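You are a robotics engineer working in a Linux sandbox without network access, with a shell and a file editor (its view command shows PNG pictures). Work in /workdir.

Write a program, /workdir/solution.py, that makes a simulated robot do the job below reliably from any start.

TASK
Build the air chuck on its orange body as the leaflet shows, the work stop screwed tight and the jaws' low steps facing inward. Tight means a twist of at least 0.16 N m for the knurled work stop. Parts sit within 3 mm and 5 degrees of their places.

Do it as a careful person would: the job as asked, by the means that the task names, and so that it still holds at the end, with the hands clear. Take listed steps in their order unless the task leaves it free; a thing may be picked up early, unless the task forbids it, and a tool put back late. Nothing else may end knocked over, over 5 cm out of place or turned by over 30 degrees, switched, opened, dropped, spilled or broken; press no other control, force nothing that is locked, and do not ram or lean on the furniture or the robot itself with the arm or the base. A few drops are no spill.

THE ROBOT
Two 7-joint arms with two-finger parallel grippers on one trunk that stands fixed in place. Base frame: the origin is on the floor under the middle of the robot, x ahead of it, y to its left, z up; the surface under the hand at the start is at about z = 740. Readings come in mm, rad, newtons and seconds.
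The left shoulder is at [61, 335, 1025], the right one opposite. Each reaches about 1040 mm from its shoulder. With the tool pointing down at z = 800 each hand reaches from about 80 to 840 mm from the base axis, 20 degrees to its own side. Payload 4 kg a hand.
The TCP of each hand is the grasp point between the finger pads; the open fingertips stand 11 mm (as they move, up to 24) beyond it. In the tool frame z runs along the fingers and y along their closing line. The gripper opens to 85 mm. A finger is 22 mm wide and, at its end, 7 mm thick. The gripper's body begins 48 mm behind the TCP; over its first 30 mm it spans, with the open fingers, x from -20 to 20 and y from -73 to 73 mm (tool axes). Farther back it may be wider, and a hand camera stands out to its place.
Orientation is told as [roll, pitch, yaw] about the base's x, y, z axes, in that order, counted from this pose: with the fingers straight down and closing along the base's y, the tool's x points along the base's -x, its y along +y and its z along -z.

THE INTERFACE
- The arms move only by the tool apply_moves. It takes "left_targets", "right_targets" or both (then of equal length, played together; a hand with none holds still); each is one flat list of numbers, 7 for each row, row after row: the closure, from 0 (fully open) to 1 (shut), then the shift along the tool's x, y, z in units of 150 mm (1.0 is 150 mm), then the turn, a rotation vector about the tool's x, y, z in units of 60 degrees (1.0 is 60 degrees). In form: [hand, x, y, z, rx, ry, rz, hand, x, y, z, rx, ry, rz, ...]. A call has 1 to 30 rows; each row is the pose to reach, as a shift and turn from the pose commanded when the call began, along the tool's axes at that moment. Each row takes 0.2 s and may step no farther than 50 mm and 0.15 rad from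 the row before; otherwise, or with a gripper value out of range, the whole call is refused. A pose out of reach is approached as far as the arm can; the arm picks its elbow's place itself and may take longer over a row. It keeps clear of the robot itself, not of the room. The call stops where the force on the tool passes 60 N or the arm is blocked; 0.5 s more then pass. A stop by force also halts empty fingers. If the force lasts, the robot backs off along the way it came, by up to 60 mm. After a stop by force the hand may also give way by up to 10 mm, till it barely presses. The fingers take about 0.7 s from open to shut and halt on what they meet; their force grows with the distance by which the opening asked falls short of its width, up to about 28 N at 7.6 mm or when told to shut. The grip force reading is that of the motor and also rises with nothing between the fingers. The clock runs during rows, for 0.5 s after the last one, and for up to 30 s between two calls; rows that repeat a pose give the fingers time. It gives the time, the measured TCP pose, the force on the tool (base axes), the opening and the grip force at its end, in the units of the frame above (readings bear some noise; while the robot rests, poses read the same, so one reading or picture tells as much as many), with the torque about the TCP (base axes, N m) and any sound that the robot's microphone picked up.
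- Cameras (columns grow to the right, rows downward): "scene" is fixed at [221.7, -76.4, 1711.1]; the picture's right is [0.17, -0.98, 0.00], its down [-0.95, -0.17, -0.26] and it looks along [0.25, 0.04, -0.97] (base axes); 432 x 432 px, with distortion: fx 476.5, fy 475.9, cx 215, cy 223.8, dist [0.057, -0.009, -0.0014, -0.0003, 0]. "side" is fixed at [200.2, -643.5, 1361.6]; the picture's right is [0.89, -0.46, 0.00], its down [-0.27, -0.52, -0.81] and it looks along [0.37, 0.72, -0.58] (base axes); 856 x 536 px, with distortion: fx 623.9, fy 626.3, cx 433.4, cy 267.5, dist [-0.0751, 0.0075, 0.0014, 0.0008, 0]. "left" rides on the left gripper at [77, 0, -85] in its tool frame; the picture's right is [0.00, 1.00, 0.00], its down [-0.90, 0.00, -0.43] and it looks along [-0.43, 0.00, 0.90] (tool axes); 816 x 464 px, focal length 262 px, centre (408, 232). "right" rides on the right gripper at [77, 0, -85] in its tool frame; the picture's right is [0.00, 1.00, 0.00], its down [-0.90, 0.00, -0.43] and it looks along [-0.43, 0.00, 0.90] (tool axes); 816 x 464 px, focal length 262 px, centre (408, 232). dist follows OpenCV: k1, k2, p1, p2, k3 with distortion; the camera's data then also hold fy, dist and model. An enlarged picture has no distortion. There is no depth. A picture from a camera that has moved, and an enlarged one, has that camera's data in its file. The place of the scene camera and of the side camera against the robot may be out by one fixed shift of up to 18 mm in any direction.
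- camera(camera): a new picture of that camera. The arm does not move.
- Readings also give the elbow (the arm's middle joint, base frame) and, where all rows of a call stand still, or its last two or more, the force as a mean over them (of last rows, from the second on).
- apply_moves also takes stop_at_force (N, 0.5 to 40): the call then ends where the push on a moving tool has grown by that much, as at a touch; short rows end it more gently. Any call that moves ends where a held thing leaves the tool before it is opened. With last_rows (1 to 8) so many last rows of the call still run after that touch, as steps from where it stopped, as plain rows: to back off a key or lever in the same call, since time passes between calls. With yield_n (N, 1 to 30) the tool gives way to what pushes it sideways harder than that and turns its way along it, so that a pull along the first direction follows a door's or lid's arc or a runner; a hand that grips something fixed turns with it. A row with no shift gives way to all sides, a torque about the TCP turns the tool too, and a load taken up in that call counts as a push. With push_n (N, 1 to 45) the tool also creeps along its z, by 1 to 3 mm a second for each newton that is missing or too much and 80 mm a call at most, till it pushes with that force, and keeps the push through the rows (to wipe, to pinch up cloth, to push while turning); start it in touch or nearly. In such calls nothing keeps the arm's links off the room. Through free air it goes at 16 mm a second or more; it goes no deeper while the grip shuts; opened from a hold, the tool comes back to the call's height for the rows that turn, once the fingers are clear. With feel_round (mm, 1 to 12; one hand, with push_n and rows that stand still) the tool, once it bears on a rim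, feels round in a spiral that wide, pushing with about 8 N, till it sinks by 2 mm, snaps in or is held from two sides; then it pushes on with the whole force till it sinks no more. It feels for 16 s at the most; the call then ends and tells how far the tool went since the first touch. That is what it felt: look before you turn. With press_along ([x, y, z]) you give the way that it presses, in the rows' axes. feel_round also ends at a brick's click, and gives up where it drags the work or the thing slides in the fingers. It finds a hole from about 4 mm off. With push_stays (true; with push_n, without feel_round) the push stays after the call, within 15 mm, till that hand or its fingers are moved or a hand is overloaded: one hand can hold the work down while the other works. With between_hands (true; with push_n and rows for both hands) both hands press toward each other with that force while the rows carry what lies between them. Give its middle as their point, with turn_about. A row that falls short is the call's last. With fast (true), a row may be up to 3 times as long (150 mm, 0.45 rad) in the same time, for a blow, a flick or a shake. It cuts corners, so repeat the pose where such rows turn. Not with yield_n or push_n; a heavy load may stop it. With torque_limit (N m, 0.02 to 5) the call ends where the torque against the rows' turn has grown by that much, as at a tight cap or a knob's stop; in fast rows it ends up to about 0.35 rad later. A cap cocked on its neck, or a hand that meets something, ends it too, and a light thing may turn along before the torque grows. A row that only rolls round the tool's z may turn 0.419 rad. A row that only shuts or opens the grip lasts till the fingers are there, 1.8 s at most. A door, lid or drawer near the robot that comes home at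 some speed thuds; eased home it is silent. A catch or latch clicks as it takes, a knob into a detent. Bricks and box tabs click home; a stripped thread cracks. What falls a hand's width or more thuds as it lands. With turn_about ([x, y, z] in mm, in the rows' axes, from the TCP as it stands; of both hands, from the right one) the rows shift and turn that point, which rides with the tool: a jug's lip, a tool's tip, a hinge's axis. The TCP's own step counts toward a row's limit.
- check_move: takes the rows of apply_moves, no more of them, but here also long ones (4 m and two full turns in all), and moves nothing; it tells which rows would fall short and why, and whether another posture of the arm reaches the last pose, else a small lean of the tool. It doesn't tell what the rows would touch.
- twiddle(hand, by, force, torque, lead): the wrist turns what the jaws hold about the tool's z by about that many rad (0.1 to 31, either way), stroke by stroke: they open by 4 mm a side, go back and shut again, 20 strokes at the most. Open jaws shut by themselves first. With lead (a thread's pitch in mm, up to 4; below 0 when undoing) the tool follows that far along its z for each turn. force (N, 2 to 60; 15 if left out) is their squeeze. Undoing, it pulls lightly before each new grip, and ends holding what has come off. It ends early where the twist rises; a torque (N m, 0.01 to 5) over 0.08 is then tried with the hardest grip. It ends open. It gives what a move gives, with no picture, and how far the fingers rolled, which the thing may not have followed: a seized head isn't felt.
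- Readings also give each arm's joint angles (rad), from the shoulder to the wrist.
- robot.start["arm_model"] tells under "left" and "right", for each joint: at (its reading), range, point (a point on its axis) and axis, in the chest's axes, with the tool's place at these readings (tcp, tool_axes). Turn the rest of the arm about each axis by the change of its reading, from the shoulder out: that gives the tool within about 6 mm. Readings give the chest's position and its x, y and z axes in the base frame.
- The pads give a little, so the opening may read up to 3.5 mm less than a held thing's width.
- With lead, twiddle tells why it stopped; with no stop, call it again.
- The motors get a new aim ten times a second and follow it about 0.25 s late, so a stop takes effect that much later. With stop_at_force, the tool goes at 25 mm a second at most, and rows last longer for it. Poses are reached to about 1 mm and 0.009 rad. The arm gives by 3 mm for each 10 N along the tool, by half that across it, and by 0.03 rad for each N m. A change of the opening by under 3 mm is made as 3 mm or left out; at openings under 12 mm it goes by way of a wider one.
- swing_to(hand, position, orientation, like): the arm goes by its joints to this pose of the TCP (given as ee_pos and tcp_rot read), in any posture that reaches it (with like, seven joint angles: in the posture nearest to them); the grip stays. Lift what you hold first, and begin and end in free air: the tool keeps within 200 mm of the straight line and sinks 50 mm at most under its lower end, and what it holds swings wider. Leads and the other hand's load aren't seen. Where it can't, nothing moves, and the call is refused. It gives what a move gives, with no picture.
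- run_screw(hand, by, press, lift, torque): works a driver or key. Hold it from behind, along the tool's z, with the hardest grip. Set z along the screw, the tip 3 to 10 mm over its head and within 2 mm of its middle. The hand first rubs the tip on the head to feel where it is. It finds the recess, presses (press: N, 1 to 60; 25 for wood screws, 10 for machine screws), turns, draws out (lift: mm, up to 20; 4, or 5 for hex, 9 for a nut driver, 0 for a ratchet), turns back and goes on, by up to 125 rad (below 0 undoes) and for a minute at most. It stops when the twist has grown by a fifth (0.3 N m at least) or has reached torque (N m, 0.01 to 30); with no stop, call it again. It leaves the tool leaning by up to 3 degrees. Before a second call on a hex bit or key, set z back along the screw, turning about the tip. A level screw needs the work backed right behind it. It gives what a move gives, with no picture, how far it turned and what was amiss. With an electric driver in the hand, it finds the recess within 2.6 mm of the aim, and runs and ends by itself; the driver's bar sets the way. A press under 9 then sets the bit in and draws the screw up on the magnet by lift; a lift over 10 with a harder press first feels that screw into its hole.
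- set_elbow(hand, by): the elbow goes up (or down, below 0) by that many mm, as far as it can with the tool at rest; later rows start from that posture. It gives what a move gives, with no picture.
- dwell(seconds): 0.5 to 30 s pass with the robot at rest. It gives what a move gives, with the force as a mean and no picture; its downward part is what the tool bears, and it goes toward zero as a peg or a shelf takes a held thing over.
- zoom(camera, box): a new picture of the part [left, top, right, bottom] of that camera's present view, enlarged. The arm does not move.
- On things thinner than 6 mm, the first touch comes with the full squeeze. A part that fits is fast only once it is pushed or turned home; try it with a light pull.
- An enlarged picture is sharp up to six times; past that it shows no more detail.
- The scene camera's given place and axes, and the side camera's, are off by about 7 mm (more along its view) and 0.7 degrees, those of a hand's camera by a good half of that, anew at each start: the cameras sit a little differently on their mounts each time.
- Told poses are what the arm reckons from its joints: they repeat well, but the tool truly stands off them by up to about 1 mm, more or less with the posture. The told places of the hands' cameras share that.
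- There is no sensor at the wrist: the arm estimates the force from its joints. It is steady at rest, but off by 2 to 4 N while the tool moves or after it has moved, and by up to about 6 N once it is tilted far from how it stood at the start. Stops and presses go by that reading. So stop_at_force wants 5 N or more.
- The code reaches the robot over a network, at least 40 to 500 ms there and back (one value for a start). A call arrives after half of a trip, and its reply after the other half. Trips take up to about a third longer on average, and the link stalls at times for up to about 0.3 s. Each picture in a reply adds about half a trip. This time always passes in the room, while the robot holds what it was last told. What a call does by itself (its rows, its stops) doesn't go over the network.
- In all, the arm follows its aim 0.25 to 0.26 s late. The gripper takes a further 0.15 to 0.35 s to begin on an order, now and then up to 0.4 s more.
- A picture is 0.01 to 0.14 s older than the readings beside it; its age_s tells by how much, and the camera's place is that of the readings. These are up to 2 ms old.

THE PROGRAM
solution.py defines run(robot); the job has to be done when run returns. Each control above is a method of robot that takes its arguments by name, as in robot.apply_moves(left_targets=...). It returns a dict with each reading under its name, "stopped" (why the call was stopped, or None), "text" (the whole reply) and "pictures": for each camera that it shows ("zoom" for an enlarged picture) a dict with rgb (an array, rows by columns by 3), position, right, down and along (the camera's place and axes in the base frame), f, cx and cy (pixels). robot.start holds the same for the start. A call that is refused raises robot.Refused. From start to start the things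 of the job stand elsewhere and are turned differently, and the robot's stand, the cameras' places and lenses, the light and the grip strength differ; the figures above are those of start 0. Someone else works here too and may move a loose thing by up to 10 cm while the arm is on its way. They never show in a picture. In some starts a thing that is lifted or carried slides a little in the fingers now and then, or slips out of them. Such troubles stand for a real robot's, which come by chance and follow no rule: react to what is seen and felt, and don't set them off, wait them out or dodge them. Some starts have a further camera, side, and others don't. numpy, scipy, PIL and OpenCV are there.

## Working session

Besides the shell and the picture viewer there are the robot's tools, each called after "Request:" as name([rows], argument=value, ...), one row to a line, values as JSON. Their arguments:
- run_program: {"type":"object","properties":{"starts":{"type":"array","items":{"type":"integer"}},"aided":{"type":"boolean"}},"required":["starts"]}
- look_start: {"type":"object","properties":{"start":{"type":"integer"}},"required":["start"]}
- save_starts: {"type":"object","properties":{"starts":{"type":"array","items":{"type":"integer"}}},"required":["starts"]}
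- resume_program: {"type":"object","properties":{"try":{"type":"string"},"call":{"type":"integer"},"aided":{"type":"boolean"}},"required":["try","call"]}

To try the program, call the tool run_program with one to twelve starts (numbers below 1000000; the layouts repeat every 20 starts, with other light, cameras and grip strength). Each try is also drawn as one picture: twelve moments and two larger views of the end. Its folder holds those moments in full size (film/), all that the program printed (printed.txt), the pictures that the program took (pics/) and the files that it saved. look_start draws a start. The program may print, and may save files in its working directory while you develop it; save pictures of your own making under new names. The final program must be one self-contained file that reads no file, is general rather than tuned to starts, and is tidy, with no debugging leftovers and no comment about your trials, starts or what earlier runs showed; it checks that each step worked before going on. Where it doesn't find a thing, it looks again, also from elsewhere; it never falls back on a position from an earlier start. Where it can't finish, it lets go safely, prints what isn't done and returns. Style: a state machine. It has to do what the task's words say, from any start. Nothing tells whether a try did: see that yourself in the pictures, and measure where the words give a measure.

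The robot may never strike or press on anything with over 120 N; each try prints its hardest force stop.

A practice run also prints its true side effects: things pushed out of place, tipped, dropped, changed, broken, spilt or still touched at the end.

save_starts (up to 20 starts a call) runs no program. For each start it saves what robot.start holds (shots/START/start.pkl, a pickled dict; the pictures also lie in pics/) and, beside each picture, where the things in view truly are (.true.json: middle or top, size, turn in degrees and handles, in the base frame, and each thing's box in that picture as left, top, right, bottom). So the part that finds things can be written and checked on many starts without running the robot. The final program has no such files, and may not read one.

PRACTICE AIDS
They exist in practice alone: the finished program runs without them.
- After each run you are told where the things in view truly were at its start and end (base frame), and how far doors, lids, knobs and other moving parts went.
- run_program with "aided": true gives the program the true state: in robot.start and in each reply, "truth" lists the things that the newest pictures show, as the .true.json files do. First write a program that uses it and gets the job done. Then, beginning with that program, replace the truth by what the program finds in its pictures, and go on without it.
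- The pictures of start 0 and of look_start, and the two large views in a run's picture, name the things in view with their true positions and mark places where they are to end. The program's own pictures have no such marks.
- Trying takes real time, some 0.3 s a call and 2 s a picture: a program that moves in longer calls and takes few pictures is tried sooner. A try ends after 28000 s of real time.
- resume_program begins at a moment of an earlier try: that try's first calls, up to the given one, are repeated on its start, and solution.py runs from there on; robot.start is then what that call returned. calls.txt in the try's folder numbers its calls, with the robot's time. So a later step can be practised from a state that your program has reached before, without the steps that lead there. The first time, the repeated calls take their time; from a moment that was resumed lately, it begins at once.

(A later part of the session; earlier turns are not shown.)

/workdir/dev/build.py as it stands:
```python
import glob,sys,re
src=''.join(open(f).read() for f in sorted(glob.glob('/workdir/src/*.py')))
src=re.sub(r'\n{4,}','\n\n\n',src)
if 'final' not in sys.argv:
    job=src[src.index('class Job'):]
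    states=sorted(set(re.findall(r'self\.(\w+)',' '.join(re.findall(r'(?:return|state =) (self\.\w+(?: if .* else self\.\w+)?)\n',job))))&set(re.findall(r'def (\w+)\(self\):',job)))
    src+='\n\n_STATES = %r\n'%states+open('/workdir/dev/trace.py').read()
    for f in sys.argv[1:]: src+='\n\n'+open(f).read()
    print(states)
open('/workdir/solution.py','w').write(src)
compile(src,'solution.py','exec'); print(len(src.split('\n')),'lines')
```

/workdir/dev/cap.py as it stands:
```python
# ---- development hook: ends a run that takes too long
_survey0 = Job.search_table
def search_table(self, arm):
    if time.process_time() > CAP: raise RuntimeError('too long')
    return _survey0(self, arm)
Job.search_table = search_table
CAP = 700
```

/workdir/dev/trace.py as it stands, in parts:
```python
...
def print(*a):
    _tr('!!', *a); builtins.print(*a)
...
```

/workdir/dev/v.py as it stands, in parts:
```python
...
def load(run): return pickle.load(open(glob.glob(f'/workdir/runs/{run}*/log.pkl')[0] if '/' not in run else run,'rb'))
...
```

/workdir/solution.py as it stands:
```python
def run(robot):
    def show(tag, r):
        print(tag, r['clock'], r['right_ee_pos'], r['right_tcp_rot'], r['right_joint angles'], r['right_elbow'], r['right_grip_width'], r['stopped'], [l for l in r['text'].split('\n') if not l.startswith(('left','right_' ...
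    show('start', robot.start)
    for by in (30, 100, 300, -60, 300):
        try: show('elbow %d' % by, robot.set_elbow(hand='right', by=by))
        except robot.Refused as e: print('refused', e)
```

```bash
cd /workdir && python3 - <<'EOF'
import pickle,glob,os,numpy as np
rows=[]
for n in list(range(20))+list(range(100,200)):
    s=pickle.load(open(f'shots/{n}/start.pkl','rb'))
    for h,side in (('left',1),('right',-1)):
        q=np.array(s[h+'_joint angles']); p=np.array(s[h+'_ee_pos']); sh=np.add(s['chest position'],s['arm_model'][h]['point'][1])
        b=np.arctan2(*(p-sh)[1::-1]); av=q[0]+side*b
        rows.append((n,h,av,q,p,np.array(s[h+'_tcp_rot']),s[h+'_grip_width'],s['chest position']))
        if abs(av)>1.0 or q[1]<0.1 or q[5]<1 or abs(q[6])>2.9 or abs(q[6])<2.2: print(n,h,round(av,2),q,p)
P=np.array([r[4] for r in rows]); print(P.min(0),P.max(0)); print(np.abs([r[5] for r in rows]).max(0), min(r[6] for r in rows)); C=np.array([r[7] for r in rows]); print(C.min(0),C.max(0))
EOF
```

```text
104 right -1.03 [-0.733  0.367 -1.428  1.536  0.361  1.553  2.45 ] [ 398.1 -229.3 1107. ]
109 right 2.11 [ 2.108 -0.614  1.436  1.616  0.609  1.609  2.468] [ 433.5 -328.  1078.9]
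139 right 1.92 [ 2.164 -0.452  1.381  1.6    0.445  1.625  2.363] [ 388.1 -247.1 1117. ]
147 left -1.04 [-0.75   0.475 -1.576  1.574  0.476  1.571  2.316] [ 397.4  231.7 1094.8]
172 right 2.12 [ 2.124 -0.604  1.417  1.545  0.602  1.679  2.477] [ 435.  -326.3 1102.7]
189 right 2.04 [ 1.939 -0.62   1.307  1.641  0.599  1.663  2.513] [ 406.5 -361.5 1094.5]
192 right -1.0 [-0.702  0.321 -1.332  1.552  0.312  1.513  2.506] [ 399.7 -227.9 1100.4]
[ 372.8 -464.4 1009.5] [ 548.9  438.6 1117.2]
[0.003 0.005 0.005] 85.0
[-2.0000e-01 -2.0000e-01  1.0245e+03] [3.0000e-01 3.0000e-01 1.0251e+03]
```

```bash
cd /workdir && awk 'length>120{print FILENAME": "FNR}' src/*.py; python3 dev/build.py dev/cap.py | tail -2
```

```text
['aim', 'calibrate', 'carry', 'check', 'choose', 'find_body', 'finish', 'give_up', 'insert', 'inspect', 'level', 'pick', 'recover', 'release', 'screw', 'set_down', 'survey', 'unscrew']
1704 lines
```

Request:
run_program(starts=[109,139,172,189,113,114,115,116,117,118,147,104])

```text
start 109: the program ran to its end; ended at 648 s after 265 calls; force stops 0; side effects: none; picture: runs/029_start109/film.png
truly, at the start (base frame, mm): chuck piston middle [398.0, -126.0, 759.0], turned -173.0 degrees; chuck cover middle [574.0, 103.0, 752.0], turned 127.0 degrees; master jaw middle [684.0, -222.0, 759.0], turned 97.0 degrees; stepped top jaw middle [374.0, -304.0, 760.0], turned 23.0 degrees; master jaw middle [653.0, -123.0, 759.0], turned -162.0 degrees; stepped top jaw middle [662.0, -49.0, 760.0], turned 52.0 degrees; master jaw middle [457.0, -390.0, 759.0], turned -172.0 degrees; stepped top jaw middle [526.0, -365.0, 760.0], turned -59.0 degrees; knurled work stop middle [392.0, 144.0, 747.0], turned -46.0 degrees; soft jaw pack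 middle [415.0, 372.0, 750.0], turned -4.0 degrees; air chuck leaflet middle [822.0, -79.0, 873.0], turned -89.0 degrees; green plug middle [443.0, -607.0, 748.0], turned 0.0 degrees; orange plug middle [395.0, -607.0, 748.0], turned 0.0 degrees; blue plug middle [491.0, -607.0, 748.0], turned 0.0 degrees
truly, at the end (base frame, mm): chuck piston middle [535.0, -70.0, 788.0], turned -173.0 degrees; chuck cover middle [535.0, -70.0, 798.0], turned 150.0 degrees; master jaw middle [516.0, -37.0, 789.0], turned 120.0 degrees; stepped top jaw middle [514.0, -34.0, 820.0], turned 120.0 degrees; master jaw middle [573.0, -70.0, 789.0], turned -180.0 degrees; stepped top jaw middle [576.0, -70.0, 820.0], turned 0.0 degrees; master jaw middle [516.0, -103.0, 789.0], turned -120.0 degrees; stepped top jaw middle [515.0, -105.0, 820.0], turned -120.0 degrees; knurled work stop middle [535.0, -70.0, 817.0], turned 154.0 degrees; soft jaw pack middle [415.0, 372.0, 750.0], turned -4.0 degrees; brown sample mailer right inner wall middle [400.0, 471.0, 741.0], turned to 0.0 degrees (shut 90.0, open 0.0); brown sample mailer right wall top middle [400.0, 504.0, 741.0], turned to 0.0 degrees (shut 90.0, open 0.0); brown sample mailer right outer wall middle [400.0, 538.0, 741.0], turned to -0.0 degrees (shut 90.0, open 0.0); brown sample mailer right front ear middle [314.0, 547.0, 741.0], turned to -0.0 degrees (shut 90.0, open 0.0); brown sample mailer right back ear middle [485.0, 547.0, 741.0], turned to 0.0 degrees (shut 90.0, open 0.0); orange plug middle [395.0, -607.0, 748.0], turned 0.0 degrees
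truly, parts that move: brown sample mailer right inner wall turns from 90 (shut) to 0 (open) degrees: 0 at the start, 0 to 0 on the way, 0 at the end; brown sample mailer right wall top turns from 90 (shut) to 0 (open) degrees: 0 at the start, 0 to 0 on the way, 0 at the end; brown sample mailer right outer wall turns from 90 (shut) to 0 (open) degrees: -0 at the start, -0 to -0 on the way, -0 at the end; brown sample mailer right back ear turns from 90 (shut) to 0 (open) degrees: 0 at the start, 0 to 0 on the way, 0 at the end; brown sample mailer right front ear turns from 90 (shut) to 0 (open) degrees: -0 at the start, -0 to -0 on the way, -0 at the end; brown sample mailer right lid wing turns from 90 (shut) to 0 (open) degrees: 0 at the start, 0 to 0 on the way, 0 at the end
Setback in insert: the master jaw does not go in
Setback in carry: the right arm stopped short: stopped in row 6 (right hand): the held thing left the tool; the commanded pose is now the measured one
The chuck is built: all parts are in their places and the work stop is tight.

start 139: the program ran to its end; ended at 659 s after 260 calls; force stops 0; side effects: none; picture: runs/029_start139/film.png
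truly, at the start (base frame, mm): chuck piston middle [505.0, 11.0, 759.0], turned 18.0 degrees; chuck cover middle [657.0, 246.0, 752.0], turned -34.0 degrees; master jaw middle [651.0, -283.0, 759.0], turned 84.0 degrees; stepped top jaw middle [451.0, -133.0, 760.0], turned 104.0 degrees; master jaw middle [507.0, -182.0, 759.0], turned 101.0 degrees; stepped top jaw middle [730.0, -64.0, 760.0], turned -110.0 degrees; master jaw middle [765.0, -140.0, 759.0], turned -121.0 degrees; stepped top jaw middle [602.0, -80.0, 760.0], turned 40.0 degrees; knurled work stop middle [497.0, 246.0, 747.0], turned -91.0 degrees
truly, at the end (base frame, mm): chuck piston middle [635.0, 30.0, 788.0], turned 18.0 degrees; chuck cover middle [635.0, 29.0, 798.0], turned -90.0 degrees; master jaw middle [616.0, 63.0, 789.0], turned 120.0 degrees; stepped top jaw middle [615.0, -5.0, 820.0], turned -120.0 degrees; master jaw middle [616.0, -3.0, 789.0], turned 60.0 degrees; stepped top jaw middle [676.0, 30.0, 820.0], turned 0.0 degrees; master jaw middle [673.0, 30.0, 789.0], turned 0.0 degrees; stepped top jaw middle [615.0, 65.0, 820.0], turned 120.0 degrees; knurled work stop middle [635.0, 30.0, 817.0], turned 110.0 degrees; soft jaw pack middle [515.0, 472.0, 750.0], turned -4.0 degrees; orange plug middle [495.0, -508.0, 748.0], turned 0.0 degrees; green plug middle [543.0, -508.0, 748.0], turned 0.0 degrees; brown sample mailer right inner wall middle [500.0, 571.0, 741.0], turned to 0.0 degrees (shut 90.0, open 0.0); blue plug middle [591.0, -508.0, 748.0], turned 0.0 degrees; brown sample mailer right wall top middle [500.0, 604.0, 741.0], turned to 0.0 degrees (shut 90.0, open 0.0); brown sample mailer right front ear middle [414.0, 647.0, 741.0], turned to -0.0 degrees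 (shut 90.0, open 0.0)
truly, parts that move: brown sample mailer right inner wall turns from 90 (shut) to 0 (open) degrees: 0 at the start, 0 to 0 on the way, 0 at the end; brown sample mailer right wall top turns from 90 (shut) to 0 (open) degrees: 0 at the start, 0 to 0 on the way, 0 at the end; brown sample mailer right front ear turns from 90 (shut) to 0 (open) degrees: -0 at the start, -0 to -0 on the way, -0 at the end; brown sample mailer right outer wall turns from 90 (shut) to 0 (open) degrees: -0 at the start, -0 to -0 on the way, -0 at the end; brown sample mailer right back ear turns from 90 (shut) to 0 (open) degrees: 0 at the start, 0 to 0 on the way, 0 at the end
The chuck is built: all parts are in their places and the work stop is tight.

start 172: the program ran to its end; ended at 690 s after 271 calls; force stops 0; side effects: none; picture: runs/029_start172/film.png
truly, at the start (base frame, mm): chuck piston middle [657.0, -134.0, 759.0], turned 133.0 degrees; chuck cover middle [452.0, 157.0, 752.0], turned -118.0 degrees; master jaw middle [418.0, -68.0, 759.0], turned 96.0 degrees; stepped top jaw middle [605.0, -152.0, 760.0], turned 74.0 degrees; master jaw middle [664.0, -333.0, 759.0], turned 52.0 degrees; stepped top jaw middle [369.0, -203.0, 760.0], turned 96.0 degrees; master jaw middle [360.0, -93.0, 759.0], turned 111.0 degrees; stepped top jaw middle [442.0, -221.0, 760.0], turned -36.0 degrees; knurled work stop middle [610.0, 166.0, 747.0], turned 12.0 degrees; green plug middle [443.0, -557.0, 748.0], turned 0.0 degrees; orange plug middle [395.0, -557.0, 748.0], turned 0.0 degrees; blue plug middle [491.0, -557.0, 748.0], turned 0.0 degrees
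truly, at the end (base frame, mm): chuck piston middle [535.0, -20.0, 788.0], turned 163.0 degrees; chuck cover middle [535.0, -21.0, 798.0], turned -90.0 degrees; master jaw middle [516.0, -53.0, 789.0], turned 60.0 degrees; stepped top jaw middle [515.0, 16.0, 820.0], turned 120.0 degrees; master jaw middle [573.0, -20.0, 789.0], turned 0.0 degrees; stepped top jaw middle [515.0, -55.0, 820.0], turned -120.0 degrees; master jaw middle [516.0, 13.0, 789.0], turned 120.0 degrees; stepped top jaw middle [577.0, -20.0, 820.0], turned 0.0 degrees; knurled work stop middle [535.0, -20.0, 817.0], turned -148.0 degrees; soft jaw pack middle [415.0, 422.0, 750.0], turned -4.0 degrees; brown sample mailer right inner wall middle [400.0, 521.0, 741.0], turned to 0.0 degrees (shut 90.0, open 0.0); orange plug middle [395.0, -557.0, 748.0], turned 0.0 degrees; green plug middle [443.0, -557.0, 748.0], turned 0.0 degrees; brown sample mailer right wall top middle [400.0, 554.0, 741.0], turned to 0.0 degrees (shut 90.0, open 0.0); blue plug middle [491.0, -557.0, 748.0], turned 0.0 degrees; brown sample mailer right outer wall middle [400.0, 588.0, 741.0], turned to -0.0 degrees (shut 90.0, open 0.0)
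truly, parts that move: brown sample mailer right inner wall turns from 90 (shut) to 0 (open) degrees: 0 at the start, 0 to 0 on the way, 0 at the end; brown sample mailer right wall top turns from 90 (shut) to 0 (open) degrees: 0 at the start, 0 to 0 on the way, 0 at the end; brown sample mailer right outer wall turns from 90 (shut) to 0 (open) degrees: -0 at the start, -0 to -0 on the way, -0 at the end; brown sample mailer right front ear turns from 90 (shut) to 0 (open) degrees: -0 at the start, -0 to -0 on the way, -0 at the end; brown sample mailer right back ear turns from 90 (shut) to 0 (open) degrees: 0 at the start, 0 to 0 on the way, 0 at the end; brown sample mailer right lid wing turns from 90 (shut) to 0 (open) degrees: 0 at the start, 0 to 0 on the way, 0 at the end
Setback in carry: the left arm stopped short: stopped in row 6 (left hand): the held thing left the tool; the commanded pose is now the measured one
Setback in carry: the right arm stopped short: stopped in row 5 (right hand): the held thing left the tool; the commanded pose is now the measured one
The chuck is built: all parts are in their places and the work stop is tight.

start 189: the program ran to its end; ended at 988 s after 294 calls; force stops 0; side effects: none; picture: runs/029_start189/film.png
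truly, at the start (base frame, mm): chuck piston middle [398.0, -126.0, 759.0], turned -173.0 degrees; chuck cover middle [574.0, 103.0, 752.0], turned 127.0 degrees; master jaw middle [684.0, -222.0, 759.0], turned 97.0 degrees; stepped top jaw middle [374.0, -304.0, 760.0], turned 23.0 degrees; master jaw middle [653.0, -123.0, 759.0], turned -162.0 degrees; stepped top jaw middle [662.0, -49.0, 760.0], turned 52.0 degrees; master jaw middle [457.0, -390.0, 759.0], turned -172.0 degrees; stepped top jaw middle [526.0, -365.0, 760.0], turned -59.0 degrees; knurled work stop middle [392.0, 144.0, 747.0], turned -46.0 degrees; soft jaw pack middle [415.0, 372.0, 750.0], turned -4.0 degrees; orange plug middle [395.0, -607.0, 748.0], turned 0.0 degrees; green plug middle [443.0, -607.0, 748.0], turned 0.0 degrees; blue plug middle [491.0, -607.0, 748.0], turned 0.0 degrees
truly, at the end (base frame, mm): chuck piston middle [535.0, -70.0, 788.0], turned -173.0 degrees; chuck cover middle [535.0, -70.0, 798.0], turned 150.0 degrees; master jaw middle [516.0, -37.0, 789.0], turned 120.0 degrees; stepped top jaw middle [515.0, -34.0, 820.0], turned 120.0 degrees; master jaw middle [573.0, -70.0, 789.0], turned -180.0 degrees; stepped top jaw middle [515.0, -105.0, 820.0], turned -120.0 degrees; master jaw middle [516.0, -103.0, 789.0], turned -120.0 degrees; stepped top jaw middle [576.0, -70.0, 820.0], turned 0.0 degrees; knurled work stop middle [535.0, -70.0, 817.0], turned 156.0 degrees; soft jaw pack middle [415.0, 372.0, 750.0], turned -4.0 degrees; brown sample mailer right inner wall middle [400.0, 471.0, 741.0], turned to 0.0 degrees (shut 90.0, open 0.0); brown sample mailer right wall top middle [400.0, 504.0, 741.0], turned to 0.0 degrees (shut 90.0, open 0.0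); brown sample mailer right outer wall middle [400.0, 538.0, 741.0], turned to -0.0 degrees (shut 90.0, open 0.0); brown sample mailer right back ear middle [485.0, 547.0, 741.0], turned to 0.0 degrees (shut 90.0, open 0.0); brown sample mailer right front ear middle [314.0, 547.0, 741.0], turned to -0.0 degrees (shut 90.0, open 0.0); orange plug middle [395.0, -607.0, 748.0], turned 0.0 degrees
truly, parts that move: brown sample mailer right inner wall turns from 90 (shut) to 0 (open) degrees: 0 at the start, 0 to 0 on the way, 0 at the end; brown sample mailer right wall top turns from 90 (shut) to 0 (open) degrees: 0 at the start, 0 to 0 on the way, 0 at the end; brown sample mailer right outer wall turns from 90 (shut) to 0 (open) degrees: -0 at the start, -0 to -0 on the way, -0 at the end; brown sample mailer right front ear turns from 90 (shut) to 0 (open) degrees: -0 at the start, -0 to -0 on the way, -0 at the end; brown sample mailer right back ear turns from 90 (shut) to 0 (open) degrees: 0 at the start, 0 to 0 on the way, 0 at the end; brown sample mailer right lid wing turns from 90 (shut) to 0 (open) degrees: 0 at the start, 0 to 0 on the way, 0 at the end
Setback in inspect: the top jaw has left its place
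The chuck is built: all parts are in their places and the work stop is tight.

start 113: the program ran to its end; ended at 796 s after 253 calls; force stops 0; side effects: none; picture: runs/029_start113/film.png
truly, at the start (base frame, mm): chuck piston middle [414.0, 139.0, 759.0], turned -10.0 degrees; chuck cover middle [448.0, -4.0, 752.0], turned -76.0 degrees; master jaw middle [666.0, -125.0, 759.0], turned -52.0 degrees; stepped top jaw middle [588.0, -158.0, 760.0], turned -59.0 degrees; master jaw middle [725.0, -306.0, 759.0], turned -138.0 degrees; stepped top jaw middle [593.0, -235.0, 760.0], turned 8.0 degrees; master jaw middle [632.0, 118.0, 759.0], turned 81.0 degrees; stepped top jaw middle [705.0, -222.0, 760.0], turned 115.0 degrees; knurled work stop middle [590.0, 230.0, 747.0], turned 125.0 degrees; soft jaw pack middle [465.0, 422.0, 750.0], turned -4.0 degrees; brown sample mailer right inner wall middle [450.0, 521.0, 741.0], turned to 0.0 degrees (shut 90.0, open 0.0); brown sample mailer right wall top middle [450.0, 554.0, 741.0], turned to 0.0 degrees (shut 90.0, open 0.0)
truly, at the end (base frame, mm): chuck piston middle [446.0, 107.0, 754.0], turned 57.0 degrees; chuck cover middle [448.0, -4.0, 752.0], turned -76.0 degrees; master jaw middle [666.0, -125.0, 759.0], turned -52.0 degrees; stepped top jaw middle [588.0, -158.0, 760.0], turned -59.0 degrees; master jaw middle [725.0, -306.0, 759.0], turned -138.0 degrees; stepped top jaw middle [593.0, -235.0, 760.0], turned 8.0 degrees; master jaw middle [632.0, 118.0, 759.0], turned 81.0 degrees; stepped top jaw middle [705.0, -222.0, 760.0], turned 115.0 degrees; knurled work stop middle [590.0, 230.0, 747.0], turned 125.0 degrees; soft jaw pack middle [465.0, 422.0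, 750.0], turned -4.0 degrees; brown sample mailer right inner wall middle [450.0, 521.0, 741.0], turned to 0.0 degrees (shut 90.0, open 0.0); brown sample mailer right wall top middle [450.0, 554.0, 741.0], turned to 0.0 degrees (shut 90.0, open 0.0); brown sample mailer right outer wall middle [450.0, 588.0, 741.0], turned to -0.0 degrees (shut 90.0, open 0.0); brown sample mailer right front ear middle [364.0, 597.0, 741.0], turned to -0.0 degrees (shut 90.0, open 0.0); brown sample mailer right back ear middle [535.0, 597.0, 741.0], turned to 0.0 degrees (shut 90.0, open 0.0); air chuck leaflet middle [836.0, -23.0, 873.0], turned -90.0 degrees
truly, parts that move: brown sample mailer right inner wall turns from 90 (shut) to 0 (open) degrees: 0 at the start, 0 to 0 on the way, 0 at the end; brown sample mailer right wall top turns from 90 (shut) to 0 (open) degrees: 0 at the start, 0 to 0 on the way, 0 at the end; brown sample mailer right outer wall turns from 90 (shut) to 0 (open) degrees: -0 at the start, -0 to -0 on the way, -0 at the end; brown sample mailer right front ear turns from 90 (shut) to 0 (open) degrees: -0 at the start, -0 to -0 on the way, -0 at the end; brown sample mailer right back ear turns from 90 (shut) to 0 (open) degrees: 0 at the start, 0 to 0 on the way, 0 at the end; brown sample mailer right lid wing turns from 90 (shut) to 0 (open) degrees: 0 at the start, 0 to 0 on the way, 0 at the end
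h as was asked; the commanded pose now lies on the row's line, as far along as the tool got
Setback in pick: the right arm stopped short: stopped in row 13 (right hand): the force on the tool changed by as much as was asked; the commanded pose now lies on the row's line, as far along as the tool got
Setback in pick: the right arm stopped short: stopped in row 12 (right hand): the force on the tool changed by as much as was asked; the commanded pose now lies on the row's line, as far along as the tool got
Setback in pick: the right arm stopped short: stopped in row 12 (right hand): the force on the tool changed by as much as was asked; the commanded pose now lies on the row's line, as far along as the tool got
Setback in pick: the right arm stopped short: stopped in row 12 (right hand): the force on the tool changed by as much as was asked; the commanded pose now lies on the row's line, as far along as the tool got
Setback in pick: the right arm stopped short: stopped in row 13 (right hand): the force on the tool changed by as much as was asked; the commanded pose now lies on the row's line, as far along as the tool got
Setback in pick: the right arm stopped short: stopped in row 13 (right hand): the force on the tool changed by as much as was asked; the commanded pose now lies on the row's line, as far along as the tool got
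Setback in pick: the right arm stopped short: stopped in row 13 (right hand): the force on the tool changed by as much as was asked; the commanded pose now lies on the row's line, as far along as the tool got
Setback in pick: the right arm stopped short: stopped in row 12 (right hand): the force on the tool changed by as much as was asked; the commanded pose now lies on the row's line, as far along as the tool got
Setback in pick: the right arm stopped short: stopped in row 14 (right hand): the force on the tool changed by as much as was asked; the commanded pose now lies on the row's line, as far along as the tool got
Setback in pick: the right arm stopped short: stopped in row 12 (right hand): the force on the tool changed by as much as was asked; the commanded pose now lies on the row's line, as far along as the tool got
Setback in pick: the right arm stopped short: stopped in row 13 (right hand): the force on the tool changed by as much as was asked; the commanded pose now lies on the row's line, as far along as the tool got
Not done. Still to be put in or made fast: 1 x piston, 3 x master jaw, 1 x cover, 1 x work stop, 3 x top jaw

start 114: the program ran to its end; ended at 607 s after 222 calls; force stops 0; side effects: none; picture: runs/029_start114/film.png
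truly, at the start (base frame, mm): chuck piston middle [430.0, 238.0, 759.0], turned 167.0 degrees; chuck cover middle [530.0, 313.0, 752.0], turned 171.0 degrees; master jaw middle [461.0, -159.0, 759.0], turned -74.0 degrees; stepped top jaw middle [473.0, 167.0, 760.0], turned 82.0 degrees; master jaw middle [614.0, -109.0, 759.0], turned -49.0 degrees; stepped top jaw middle [397.0, -35.0, 760.0], turned -114.0 degrees; master jaw middle [543.0, -109.0, 759.0], turned 94.0 degrees; stepped top jaw middle [634.0, -36.0, 760.0], turned -103.0 degrees; knurled work stop middle [667.0, 31.0, 747.0], turned 3.0 degrees; blue plug middle [491.0, -458.0, 748.0], turned 0.0 degrees; green plug middle [443.0, -458.0, 748.0], turned 0.0 degrees; orange plug middle [395.0, -458.0, 748.0], turned 0.0 degrees; air chuck leaflet middle [804.0, 80.0, 873.0], turned -90.0 degrees; soft jaw pack middle [415.0, 522.0, 750.0], turned -4.0 degrees
truly, at the end (base frame, mm): chuck piston middle [535.0, 80.0, 788.0], turned 168.0 degrees; chuck cover middle [535.0, 80.0, 798.0], turned 150.0 degrees; master jaw middle [516.0, 113.0, 789.0], turned -60.0 degrees; stepped top jaw middle [515.0, 115.0, 820.0], turned 120.0 degrees; master jaw middle [573.0, 80.0, 789.0], turned 0.0 degrees; stepped top jaw middle [515.0, 45.0, 820.0], turned -120.0 degrees; master jaw middle [516.0, 47.0, 789.0], turned 60.0 degrees; stepped top jaw middle [576.0, 80.0, 820.0], turned 0.0 degrees; knurled work stop middle [535.0, 80.0, 817.0], turned -127.0 degrees; orange plug middle [395.0, -458.0, 748.0], turned 0.0 degrees; green plug middle [443.0, -458.0, 748.0], turned 0.0 degrees; blue plug middle [491.0, -458.0, 748.0], turned 0.0 degrees; soft jaw pack middle [415.0, 522.0, 750.0], turned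 -4.0 degrees; brown sample mailer right inner wall middle [400.0, 621.0, 741.0], turned to 0.0 degrees (shut 90.0, open 0.0); brown sample mailer right wall top middle [400.0, 654.0, 741.0], turned to 0.0 degrees (shut 90.0, open 0.0); brown sample mailer right outer wall middle [400.0, 688.0, 741.0], turned to -0.0 degrees (shut 90.0, open 0.0)
truly, parts that move: brown sample mailer right inner wall turns from 90 (shut) to 0 (open) degrees: 0 at the start, 0 to 0 on the way, 0 at the end; brown sample mailer right wall top turns from 90 (shut) to 0 (open) degrees: 0 at the start, 0 to 0 on the way, 0 at the end; brown sample mailer right outer wall turns from 90 (shut) to 0 (open) degrees: -0 at the start, -0 to -0 on the way, -0 at the end; brown sample mailer right front ear turns from 90 (shut) to 0 (open) degrees: -0 at the start, -0 to -0 on the way, -0 at the end; brown sample mailer right back ear turns from 90 (shut) to 0 (open) degrees: 0 at the start, 0 to 0 on the way, 0 at the end
The chuck is built: all parts are in their places and the work stop is tight.

start 115: the program ran to its end; ended at 585 s after 230 calls; force stops 0; side effects: none; picture: runs/029_start115/film.png
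truly, at the start (base frame, mm): chuck piston middle [410.0, 45.0, 759.0], turned -78.0 degrees; chuck cover middle [598.0, 98.0, 752.0], turned -142.0 degrees; master jaw middle [477.0, 88.0, 759.0], turned 116.0 degrees; stepped top jaw middle [455.0, -129.0, 760.0], turned -31.0 degrees; master jaw middle [602.0, -140.0, 759.0], turned 94.0 degrees; stepped top jaw middle [643.0, -191.0, 760.0], turned 1.0 degrees; master jaw middle [517.0, -104.0, 759.0], turned -174.0 degrees; stepped top jaw middle [620.0, -315.0, 760.0], turned 35.0 degrees; knurled work stop middle [473.0, -222.0, 747.0], turned 19.0 degrees; blue plug middle [491.0, -557.0, 748.0], turned 0.0 degrees; green plug middle [443.0, -557.0, 748.0], turned 0.0 degrees; orange plug middle [395.0, -557.0, 748.0], turned 0.0 degrees; soft jaw pack middle [415.0, 422.0, 750.0], turned -4.0 degrees
truly, at the end (base frame, mm): chuck piston middle [535.0, -20.0, 788.0], turned -78.0 degrees; chuck cover middle [535.0, -20.0, 798.0], turned 150.0 degrees; master jaw middle [516.0, 13.0, 789.0], turned 120.0 degrees; stepped top jaw middle [576.0, -20.0, 820.0], turned 0.0 degrees; master jaw middle [516.0, -53.0, 789.0], turned 60.0 degrees; stepped top jaw middle [515.0, -56.0, 820.0], turned -120.0 degrees; master jaw middle [573.0, -20.0, 789.0], turned 180.0 degrees; stepped top jaw middle [515.0, 16.0, 820.0], turned 120.0 degrees; knurled work stop middle [535.0, -20.0, 817.0], turned -82.0 degrees; soft jaw pack middle [415.0, 422.0, 750.0], turned -4.0 degrees; brown sample mailer right inner wall middle [400.0, 521.0, 741.0], turned to 0.0 degrees (shut 90.0, open 0.0); orange plug middle [395.0, -557.0, 748.0], turned 0.0 degrees; green plug middle [443.0, -557.0, 748.0], turned 0.0 degrees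; brown sample mailer right wall top middle [400.0, 554.0, 741.0], turned to 0.0 degrees (shut 90.0, open 0.0); blue plug middle [491.0, -557.0, 748.0], turned 0.0 degrees; brown sample mailer right outer wall middle [400.0, 588.0, 741.0], turned to -0.0 degrees (shut 90.0, open 0.0)
truly, parts that move: brown sample mailer right inner wall turns from 90 (shut) to 0 (open) degrees: 0 at the start, 0 to 0 on the way, 0 at the end; brown sample mailer right wall top turns from 90 (shut) to 0 (open) degrees: 0 at the start, 0 to 0 on the way, 0 at the end; brown sample mailer right outer wall turns from 90 (shut) to 0 (open) degrees: -0 at the start, -0 to -0 on the way, -0 at the end; brown sample mailer right back ear turns from 90 (shut) to 0 (open) degrees: 0 at the start, 0 to 0 on the way, 0 at the end; brown sample mailer right front ear turns from 90 (shut) to 0 (open) degrees: -0 at the start, -0 to -0 on the way, -0 at the end; brown sample mailer right lid wing turns from 90 (shut) to 0 (open) degrees: 0 at the start, 0 to 0 on the way, 0 at the end
The chuck is built: all parts are in their places and the work stop is tight.

start 116: the program ran to its end; ended at 534 s after 231 calls; force stops 0; side effects: none; picture: runs/029_start116/film.png
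truly, at the start (base frame, mm): chuck piston middle [416.0, 70.0, 759.0], turned -74.0 degrees; chuck cover middle [623.0, 293.0, 752.0], turned -2.0 degrees; master jaw middle [446.0, -99.0, 759.0], turned 93.0 degrees; stepped top jaw middle [684.0, -212.0, 760.0], turned 64.0 degrees; master jaw middle [650.0, -48.0, 759.0], turned 167.0 degrees; stepped top jaw middle [586.0, -203.0, 760.0], turned 179.0 degrees; master jaw middle [670.0, 33.0, 759.0], turned 91.0 degrees; stepped top jaw middle [573.0, -51.0, 760.0], turned 21.0 degrees; knurled work stop middle [419.0, 305.0, 747.0], turned 176.0 degrees; soft jaw pack middle [415.0, 522.0, 750.0], turned -4.0 degrees; blue plug middle [491.0, -458.0, 748.0], turned 0.0 degrees; green plug middle [443.0, -458.0, 748.0], turned 0.0 degrees; orange plug middle [395.0, -458.0, 748.0], turned 0.0 degrees; brown sample mailer right inner wall middle [400.0, 621.0, 741.0], turned to 0.0 degrees (shut 90.0, open 0.0); air chuck leaflet middle [810.0, 39.0, 873.0], turned -92.0 degrees
truly, at the end (base frame, mm): chuck piston middle [535.0, 80.0, 788.0], turned -75.0 degrees; chuck cover middle [535.0, 80.0, 798.0], turned 30.0 degrees; master jaw middle [516.0, 47.0, 789.0], turned 60.0 degrees; stepped top jaw middle [515.0, 115.0, 820.0], turned 120.0 degrees; master jaw middle [573.0, 80.0, 789.0], turned -180.0 degrees; stepped top jaw middle [515.0, 44.0, 820.0], turned -120.0 degrees; master jaw middle [516.0, 113.0, 789.0], turned 120.0 degrees; stepped top jaw middle [576.0, 80.0, 820.0], turned 0.0 degrees; knurled work stop middle [535.0, 80.0, 817.0], turned 16.0 degrees; orange plug middle [395.0, -458.0, 748.0], turned 0.0 degrees; green plug middle [443.0, -458.0, 748.0], turned 0.0 degrees; blue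 plug middle [491.0, -458.0, 748.0], turned 0.0 degrees; soft jaw pack middle [415.0, 522.0, 750.0], turned -4.0 degrees; brown sample mailer right inner wall middle [400.0, 621.0, 741.0], turned to 0.0 degrees (shut 90.0, open 0.0); brown sample mailer right wall top middle [400.0, 654.0, 741.0], turned to 0.0 degrees (shut 90.0, open 0.0); brown sample mailer right outer wall middle [400.0, 688.0, 741.0], turned to -0.0 degrees (shut 90.0, open 0.0)
truly, parts that move: brown sample mailer right inner wall turns from 90 (shut) to 0 (open) degrees: 0 at the start, 0 to 0 on the way, 0 at the end; brown sample mailer right wall top turns from 90 (shut) to 0 (open) degrees: 0 at the start, 0 to 0 on the way, 0 at the end; brown sample mailer right outer wall turns from 90 (shut) to 0 (open) degrees: -0 at the start, -0 to -0 on the way, -0 at the end; brown sample mailer right back ear turns from 90 (shut) to 0 (open) degrees: 0 at the start, 0 to 0 on the way, 0 at the end; brown sample mailer right front ear turns from 90 (shut) to 0 (open) degrees: -0 at the start, -0 to -0 on the way, -0 at the end; brown sample mailer right lid wing turns from 90 (shut) to 0 (open) degrees: 0 at the start, 0 to 0 on the way, 0 at the end
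The chuck is built: all parts are in their places and the work stop is tight.

start 117: the program ran to its end; ended at 693 s after 251 calls; force stops 0; side effects: none; picture: runs/029_start117/film.png
truly, at the start (base frame, mm): chuck piston middle [413.0, 262.0, 759.0], turned -48.0 degrees; chuck cover middle [565.0, 196.0, 752.0], turned -7.0 degrees; master jaw middle [443.0, -83.0, 759.0], turned 28.0 degrees; stepped top jaw middle [554.0, -109.0, 760.0], turned 0.0 degrees; master jaw middle [503.0, -217.0, 759.0], turned -139.0 degrees; stepped top jaw middle [432.0, -190.0, 760.0], turned 170.0 degrees; master jaw middle [650.0, -118.0, 759.0], turned -153.0 degrees; stepped top jaw middle [387.0, 5.0, 760.0], turned 170.0 degrees; knurled work stop middle [398.0, 115.0, 747.0], turned -119.0 degrees; soft jaw pack middle [415.0, 472.0, 750.0], turned -4.0 degrees; air chuck leaflet middle [787.0, 110.0, 873.0], turned -89.0 degrees
truly, at the end (base frame, mm): chuck piston middle [535.0, 30.0, 788.0], turned 148.0 degrees; chuck cover middle [535.0, 30.0, 798.0], turned 30.0 degrees; master jaw middle [516.0, -3.0, 789.0], turned 60.0 degrees; stepped top jaw middle [576.0, 31.0, 820.0], turned 0.0 degrees; master jaw middle [516.0, 63.0, 789.0], turned -60.0 degrees; stepped top jaw middle [515.0, -5.0, 820.0], turned -120.0 degrees; master jaw middle [573.0, 31.0, 789.0], turned 180.0 degrees; stepped top jaw middle [515.0, 66.0, 820.0], turned 120.0 degrees; knurled work stop middle [535.0, 30.0, 817.0], turned 91.0 degrees; soft jaw pack middle [415.0, 472.0, 750.0], turned -4.0 degrees; orange plug middle [395.0, -507.0, 748.0], turned 0.0 degrees; green plug middle [443.0, -507.0, 748.0], turned 0.0 degrees; blue plug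 middle [491.0, -507.0, 748.0], turned 0.0 degrees; brown sample mailer right inner wall middle [400.0, 571.0, 741.0], turned to 0.0 degrees (shut 90.0, open 0.0); brown sample mailer right wall top middle [400.0, 604.0, 741.0], turned to 0.0 degrees (shut 90.0, open 0.0); brown sample mailer right outer wall middle [400.0, 638.0, 741.0], turned to -0.0 degrees (shut 90.0, open 0.0)
truly, parts that move: brown sample mailer right inner wall turns from 90 (shut) to 0 (open) degrees: 0 at the start, 0 to 0 on the way, 0 at the end; brown sample mailer right wall top turns from 90 (shut) to 0 (open) degrees: 0 at the start, 0 to 0 on the way, 0 at the end; brown sample mailer right outer wall turns from 90 (shut) to 0 (open) degrees: -0 at the start, -0 to -0 on the way, -0 at the end; brown sample mailer right front ear turns from 90 (shut) to 0 (open) degrees: -0 at the start, -0 to -0 on the way, -0 at the end; brown sample mailer right back ear turns from 90 (shut) to 0 (open) degrees: 0 at the start, 0 to 0 on the way, 0 at the end; brown sample mailer right lid wing turns from 90 (shut) to 0 (open) degrees: 0 at the start, 0 to 0 on the way, 0 at the end
Setback in carry: the left arm stopped short: stopped in row 4 (left hand): the held thing left the tool; the commanded pose is now the measured one
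The chuck is built: all parts are in their places and the work stop is tight.

start 118: the program ran to its end; ended at 705 s after 256 calls; force stops 0; side effects: none; picture: runs/029_start118/film.png
truly, at the start (base frame, mm): chuck piston middle [329.0, 30.0, 759.0], turned -105.0 degrees; chuck cover middle [581.0, 115.0, 752.0], turned 114.0 degrees; master jaw middle [657.0, -146.0, 759.0], turned 166.0 degrees; stepped top jaw middle [435.0, -182.0, 760.0], turned 174.0 degrees; master jaw middle [359.0, -33.0, 759.0], turned 164.0 degrees; stepped top jaw middle [491.0, -337.0, 760.0], turned -115.0 degrees; master jaw middle [516.0, -235.0, 759.0], turned 116.0 degrees; stepped top jaw middle [581.0, -354.0, 760.0], turned -103.0 degrees; knurled work stop middle [365.0, 170.0, 747.0], turned -27.0 degrees; soft jaw pack middle [415.0, 372.0, 750.0], turned -4.0 degrees; green plug middle [443.0, -607.0, 748.0], turned 0.0 degrees; blue plug middle [491.0, -607.0, 748.0], turned 0.0 degrees; orange plug middle [395.0, -607.0, 748.0], turned 0.0 degrees
truly, at the end (base frame, mm): chuck piston middle [535.0, -70.0, 788.0], turned -141.0 degrees; chuck cover middle [535.0, -70.0, 798.0], turned 150.0 degrees; master jaw middle [573.0, -70.0, 789.0], turned -180.0 degrees; stepped top jaw middle [514.0, -106.0, 820.0], turned -120.0 degrees; master jaw middle [516.0, -37.0, 789.0], turned 120.0 degrees; stepped top jaw middle [515.0, -34.0, 820.0], turned 120.0 degrees; master jaw middle [516.0, -103.0, 789.0], turned 60.0 degrees; stepped top jaw middle [576.0, -70.0, 820.0], turned 0.0 degrees; knurled work stop middle [535.0, -70.0, 817.0], turned -147.0 degrees; soft jaw pack middle [415.0, 372.0, 750.0], turned -4.0 degrees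; brown sample mailer right inner wall middle [400.0, 471.0, 741.0], turned to 0.0 degrees (shut 90.0, open 0.0); brown sample mailer right wall top middle [400.0, 504.0, 741.0], turned to 0.0 degrees (shut 90.0, open 0.0); brown sample mailer right outer wall middle [400.0, 538.0, 741.0], turned to -0.0 degrees (shut 90.0, open 0.0); brown sample mailer right front ear middle [314.0, 547.0, 741.0], turned to -0.0 degrees (shut 90.0, open 0.0); brown sample mailer right back ear middle [485.0, 547.0, 741.0], turned to 0.0 degrees (shut 90.0, open 0.0); orange plug middle [395.0, -607.0, 748.0], turned 0.0 degrees
truly, parts that move: brown sample mailer right inner wall turns from 90 (shut) to 0 (open) degrees: 0 at the start, 0 to 0 on the way, 0 at the end; brown sample mailer right wall top turns from 90 (shut) to 0 (open) degrees: 0 at the start, 0 to 0 on the way, 0 at the end; brown sample mailer right outer wall turns from 90 (shut) to 0 (open) degrees: -0 at the start, -0 to -0 on the way, -0 at the end; brown sample mailer right front ear turns from 90 (shut) to 0 (open) degrees: -0 at the start, -0 to -0 on the way, -0 at the end; brown sample mailer right back ear turns from 90 (shut) to 0 (open) degrees: 0 at the start, 0 to 0 on the way, 0 at the end; brown sample mailer right lid wing turns from 90 (shut) to 0 (open) degrees: 0 at the start, 0 to 0 on the way, 0 at the end
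Setback in pick: the work stop is no longer where it was
Setback in carry: the right arm stopped short: stopped in row 13 (right hand): the held thing left the tool; the commanded pose is now the measured one
The chuck is built: all parts are in their places and the work stop is tight.

start 147: the program ran to its end; ended at 575 s after 233 calls; force stops 0; side effects: none; picture: runs/029_start147/film.png
truly, at the start (base frame, mm): chuck piston middle [470.0, 311.0, 759.0], turned -66.0 degrees; chuck cover middle [502.0, 187.0, 752.0], turned 107.0 degrees; master jaw middle [450.0, -282.0, 759.0], turned 155.0 degrees; stepped top jaw middle [548.0, -94.0, 760.0], turned 117.0 degrees; master jaw middle [474.0, -113.0, 759.0], turned 174.0 degrees; stepped top jaw middle [537.0, -269.0, 760.0], turned 62.0 degrees; master jaw middle [391.0, -148.0, 759.0], turned -48.0 degrees; stepped top jaw middle [389.0, 99.0, 760.0], turned 168.0 degrees; knurled work stop middle [375.0, 313.0, 747.0], turned -37.0 degrees; soft jaw pack middle [415.0, 472.0, 750.0], turned -4.0 degrees
truly, at the end (base frame, mm): chuck piston middle [535.0, 30.0, 788.0], turned -96.0 degrees; chuck cover middle [535.0, 31.0, 798.0], turned 150.0 degrees; master jaw middle [516.0, -2.0, 789.0], turned -120.0 degrees; stepped top jaw middle [515.0, 66.0, 820.0], turned 120.0 degrees; master jaw middle [573.0, 30.0, 789.0], turned -180.0 degrees; stepped top jaw middle [577.0, 30.0, 820.0], turned 0.0 degrees; master jaw middle [516.0, 63.0, 789.0], turned -60.0 degrees; stepped top jaw middle [514.0, -5.0, 820.0], turned -120.0 degrees; knurled work stop middle [535.0, 30.0, 817.0], turned 164.0 degrees; soft jaw pack middle [415.0, 472.0, 750.0], turned -4.0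 degrees; orange plug middle [395.0, -507.0, 748.0], turned 0.0 degrees; green plug middle [443.0, -507.0, 748.0], turned 0.0 degrees; blue plug middle [491.0, -507.0, 748.0], turned 0.0 degrees; brown sample mailer right inner wall middle [400.0, 571.0, 741.0], turned to 0.0 degrees (shut 90.0, open 0.0); brown sample mailer right wall top middle [400.0, 604.0, 741.0], turned to 0.0 degrees (shut 90.0, open 0.0); brown sample mailer right outer wall middle [400.0, 638.0, 741.0], turned to -0.0 degrees (shut 90.0, open 0.0)
truly, parts that move: brown sample mailer right inner wall turns from 90 (shut) to 0 (open) degrees: 0 at the start, 0 to 0 on the way, 0 at the end; brown sample mailer right wall top turns from 90 (shut) to 0 (open) degrees: 0 at the start, 0 to 0 on the way, 0 at the end; brown sample mailer right outer wall turns from 90 (shut) to 0 (open) degrees: -0 at the start, -0 to -0 on the way, -0 at the end; brown sample mailer right front ear turns from 90 (shut) to 0 (open) degrees: -0 at the start, -0 to -0 on the way, -0 at the end; brown sample mailer right back ear turns from 90 (shut) to 0 (open) degrees: 0 at the start, 0 to 0 on the way, 0 at the end; brown sample mailer right lid wing turns from 90 (shut) to 0 (open) degrees: 0 at the start, 0 to 0 on the way, 0 at the end
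The chuck is built: all parts are in their places and the work stop is tight.

start 104: the program ran to its end; ended at 543 s after 223 calls; force stops 0; side effects: none; picture: runs/029_start104/film.png
truly, at the start (base frame, mm): chuck piston middle [513.0, -138.0, 759.0], turned 179.0 degrees; chuck cover middle [425.0, 200.0, 752.0], turned -88.0 degrees; master jaw middle [531.0, -189.0, 759.0], turned -74.0 degrees; stepped top jaw middle [452.0, -90.0, 760.0], turned 53.0 degrees; master jaw middle [591.0, -77.0, 759.0], turned -22.0 degrees; stepped top jaw middle [355.0, 24.0, 760.0], turned 33.0 degrees; master jaw middle [309.0, -195.0, 759.0], turned -133.0 degrees; stepped top jaw middle [571.0, -297.0, 760.0], turned 89.0 degrees; knurled work stop middle [560.0, 149.0, 747.0], turned 96.0 degrees; air chuck leaflet middle [749.0, 40.0, 873.0], turned -86.0 degrees
truly, at the end (base frame, mm): chuck piston middle [485.0, 30.0, 788.0], turned 180.0 degrees; chuck cover middle [485.0, 31.0, 798.0], turned -90.0 degrees; master jaw middle [466.0, 63.0, 789.0], turned -60.0 degrees; stepped top jaw middle [465.0, 66.0, 820.0], turned 120.0 degrees; master jaw middle [523.0, 30.0, 789.0], turned 0.0 degrees; stepped top jaw middle [526.0, 31.0, 820.0], turned 0.0 degrees; master jaw middle [466.0, -3.0, 789.0], turned -120.0 degrees; stepped top jaw middle [465.0, -5.0, 820.0], turned -120.0 degrees; knurled work stop middle [485.0, 30.0, 817.0], turned -65.0 degrees; soft jaw pack middle [365.0, 472.0, 750.0], turned -4.0 degrees; green plug middle [393.0, -507.0, 748.0], turned 0.0 degrees; blue plug middle [441.0, -507.0, 748.0], turned 0.0 degrees; orange plug middle [345.0, -507.0, 748.0], turned 0.0 degrees; brown sample mailer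 right inner wall middle [350.0, 571.0, 741.0], turned to 0.0 degrees (shut 90.0, open 0.0); brown sample mailer right wall top middle [350.0, 604.0, 741.0], turned to 0.0 degrees (shut 90.0, open 0.0); brown sample mailer right outer wall middle [350.0, 638.0, 741.0], turned to -0.0 degrees (shut 90.0, open 0.0)
truly, parts that move: brown sample mailer right inner wall turns from 90 (shut) to 0 (open) degrees: 0 at the start, 0 to 0 on the way, 0 at the end; brown sample mailer right wall top turns from 90 (shut) to 0 (open) degrees: 0 at the start, 0 to 0 on the way, 0 at the end; brown sample mailer right outer wall turns from 90 (shut) to 0 (open) degrees: -0 at the start, -0 to -0 on the way, -0 at the end; brown sample mailer right back ear turns from 90 (shut) to 0 (open) degrees: 0 at the start, 0 to 0 on the way, 0 at the end; brown sample mailer right lid wing turns from 90 (shut) to 0 (open) degrees: 0 at the start, 0 to 0 on the way, 0 at the end
The chuck is built: all parts are in their places and the work stop is tight.
```

```bash
cd /workdir; python3 dev/s.py 029_start113 | cut -c1-170 | head -24; n=$(grep -n "Setback in pick" runs/029_start113/trace.txt | head -1 | cut -d: -f1); sed -n $((n-22)),$((n+7))p runs/029_start113/trace.txt | cut -c1-215
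```

```text
029_start113 FAIL cpu 411 gaps 0.0..0.0 miss 0.0 ['pick#18 piston 0.34']
  !! Setback in carry: the left arm stopped short: stopped in row 5 (left hand): the held thing left the tool; the commanded pose is now the measured on [left piston 0]
    pick right piston None cost 4.7 margin 2.9 w 20 slants 52 52
  !! Setback in pick: the right arm stopped short: stopped in row 12 (right hand): the force on the tool changed by as much as was asked; the commanded  [right piston Non
    pick right piston None cost 4.7 margin 2.5 w 20 slants 52 52
  !! Setback in pick: the right arm stopped short: stopped in row 12 (right hand): the force on the tool changed by as much as was asked; the commanded  [right piston Non
    pick right piston None cost 4.7 margin 2.5 w 20 slants 52 52
  !! Setback in pick: the right arm stopped short: stopped in row 12 (right hand): the force on the tool changed by as much as was asked; the commanded  [right piston Non
    pick right piston None cost 4.7 margin 2.5 w 20 slants 52 52
  !! Setback in pick: the right arm stopped short: stopped in row 13 (right hand): the force on the tool changed by as much as was asked; the commanded  [right piston Non
    pick right piston None cost 4.7 margin 2.4 w 20 slants 52 52
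  !! Setback in pick: the right arm stopped short: stopped in row 13 (right hand): the force on the tool changed by as much as was asked; the commanded  [right piston Non
    pick right piston None cost 4.7 margin 2.5 w 20 slants 52 52
  !! Setback in pick: the right arm stopped short: stopped in row 12 (right hand): the force on the tool changed by as much as was asked; the commanded  [right piston Non
    pick right piston None cost 4.7 margin 2.4 w 20 slants 52 52
  !! Setback in pick: the right arm stopped short: stopped in row 12 (right hand): the force on the tool changed by as much as was asked; the commanded  [right piston Non
    pick right piston None cost 4.7 margin 2.6 w 20 slants 52 52
  !! Setback in pick: the right arm stopped short: stopped in row 12 (right hand): the force on the tool changed by as much as was asked; the commanded  [right piston Non
    pick right piston None cost 4.7 margin 2.8 w 20 slants 52 52
  !! Setback in pick: the right arm stopped short: stopped in row 13 (right hand): the force on the tool changed by as much as was asked; the commanded  [right piston Non
    pick right piston None cost 4.7 margin 2.6 w 20 slants 52 52
  !! Setback in pick: the right arm stopped short: stopped in row 13 (right hand): the force on the tool changed by as much as was asked; the commanded  [right piston Non
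    pick right piston None cost 4.7 margin 2.6 w 20 slants 52 52
  !! Setback in pick: the right arm stopped short: stopped in row 13 (right hand): the force on the tool changed by as much as was asked; the commanded  [right piston Non
      #20 top jaw 0.32 ev-11 [440.66 102.05 759.59] yaw 135.3 tilt 0.1
      #20 piston 0.95 ev463 [446.78 106.83 753.84] yaw -46.1 tilt 104.8
      #20 piston 0.44 ev88 [440.26 114.34 757.7 ] yaw -40.1 tilt 1.6
      #20 piston 0.45 ev94 [439.61 114.41 759.17] yaw -60.1 tilt 2.3
      #20 piston 0.40 ev45 [444.97 108.81 754.05] yaw -92.9 tilt 131.7
      #20 piston 0.42 ev53 [436.97 116.47 756.39] yaw 131.0 tilt 175.6
      #20 piston 0.42 ev74 [439.9  113.93 757.51] yaw -0.8 tilt 4.1
      #20 piston 0.44 ev89 [438.74 114.59 762.81] yaw -1.0 tilt 3.4
      #20 piston 0.43 ev85 [439.88 114.15 757.88] yaw -1.0 tilt 3.3
== choose  cpu 35
   l t115.5 [ 399.8  400.2 1030.1] yaw0.689 lean [-2. -1.] w 26.0 0.0 F [0.2, -0.5, 0.5] q [-0.2   0.12  0.02  1.79 -0.    1.24  2.66] el [ 108.  345. 1443.] 
      can_pass right True slants 0.91 0.92 [481.87 113.13 780.59]
== pick ('right', 'piston', None, 'cost 4.7 margin 2.9 w 20 slants 52 52') cpu 52
   r t120.8 [450.1 -10.  867.1] yaw-1.379 lean [-3. -3.] w 25.5 0.1 F [0.7, -0.9, 0.6] q [ 0.52  0.66 -0.27  1.56  0.21  0.95  0.9 ] el [ 286. -207. 1358.] 
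   r t122.8 [463.7  87.8 825. ] yaw-0.799 lean [-2. -2.] w 25.5 0.1 F [-0.3, -1.6, 0.6] q [ 0.61  0.89 -0.37  1.28  0.34  1.04  1.31] el [ 329. -148. 1293.] 
   r t124.2 [464.   87.8 817.1] yaw-0.801 lean [-2. -2.] w 25.5 0.0 F [0.2, -3.0, 1.3] q [ 0.61  0.9  -0.37  1.28  0.34  1.02  1.31] el [ 331. -146. 1289.] 
      #21 piston 0.88 ev390 [445.79 106.39 753.79] yaw -45.0 tilt 104.8 d [-1.22 -0.67 -0.04] [ 0.07 -0.03  1.02]
      #21 piston 0.89 ev394 [445.79 106.39 753.79] yaw -45.0 tilt 104.8
      #21 piston 0.90 ev405 [445.78 106.39 753.82] yaw -65.1 tilt 104.8
   r t129.5 [500.4  51.3 830.5] yaw-0.784 lean [649. 639.] w 25.5 0.0 F [-0.8, 0.4, -3.0] q [ 0.03  1.3  -0.81  0.99 -0.07  1.34  1.93] el [ 464. -325. 1142.] 
   r t131.5 [500.2  51.7 805.5] yaw-0.783 lean [648. 641.] w 25.5 0.2 F [-1.2, -0.2, -3.0] q [ 0.04  1.34 -0.81  0.98 -0.07  1.31  1.95] el [ 468. -323. 1126.] 
   r t134.6 [473.1  79.3 776.3] yaw-0.783 lean [644. 637.] w 25.5 0.1 F [-0.8, 0.1, -2.5] q [ 0.07  1.36 -0.8   1.06 -0.06  1.19  1.95] el [ 470. -309. 1117.] ["stopped in row 12 (right hand): the force on the tool 
!! Setback in pick: the right arm stopped short: stopped in row 12 (right hand): the force on the tool changed by as much as was asked; the commanded pose now lies on the row's line, as far along as the tool got
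== recover  cpu 54
   r t135.6 [473.2  78.5 776.5] yaw-0.787 lean [646. 637.] w 31.5 0.1 F [-1.4, -0.5, -1.7] q [ 0.07  1.36 -0.8   1.06 -0.06  1.19  1.95] el [ 470. -310. 1117.] 
   r t137.1 [481.4  69.6 785.3] yaw-0.786 lean [651. 640.] w 32.0 0.0 F [-0.9, 0.2, -3.3] q [ 0.05  1.35 -0.81  1.04 -0.07  1.23  1.95] el [ 470. -315. 1119.] 
   r t138.5 [482.2  69.7 817.1] yaw-0.786 lean [651. 640.] w 31.5 0.1 F [0.7, -0.3, -4.0] q [ 0.05  1.31 -0.82  1.04 -0.08  1.26  1.92] el [ 465. -318. 1140.] 
   r t142.0 [ 482.9   69.4 1049.9] yaw0.267 lean [1. 3.] w 32.0 0.0 F [-1.0, -0.6, 0.2] q [ 0.48  0.79 -0.77  0.83  0.52  1.67  2.39] el [ 326. -200. 1324.] 
== survey  cpu 54
      #23 cover 0.86 ev1390 [449.2   -4.62 752.03] yaw 14.3 tilt 0.2
```

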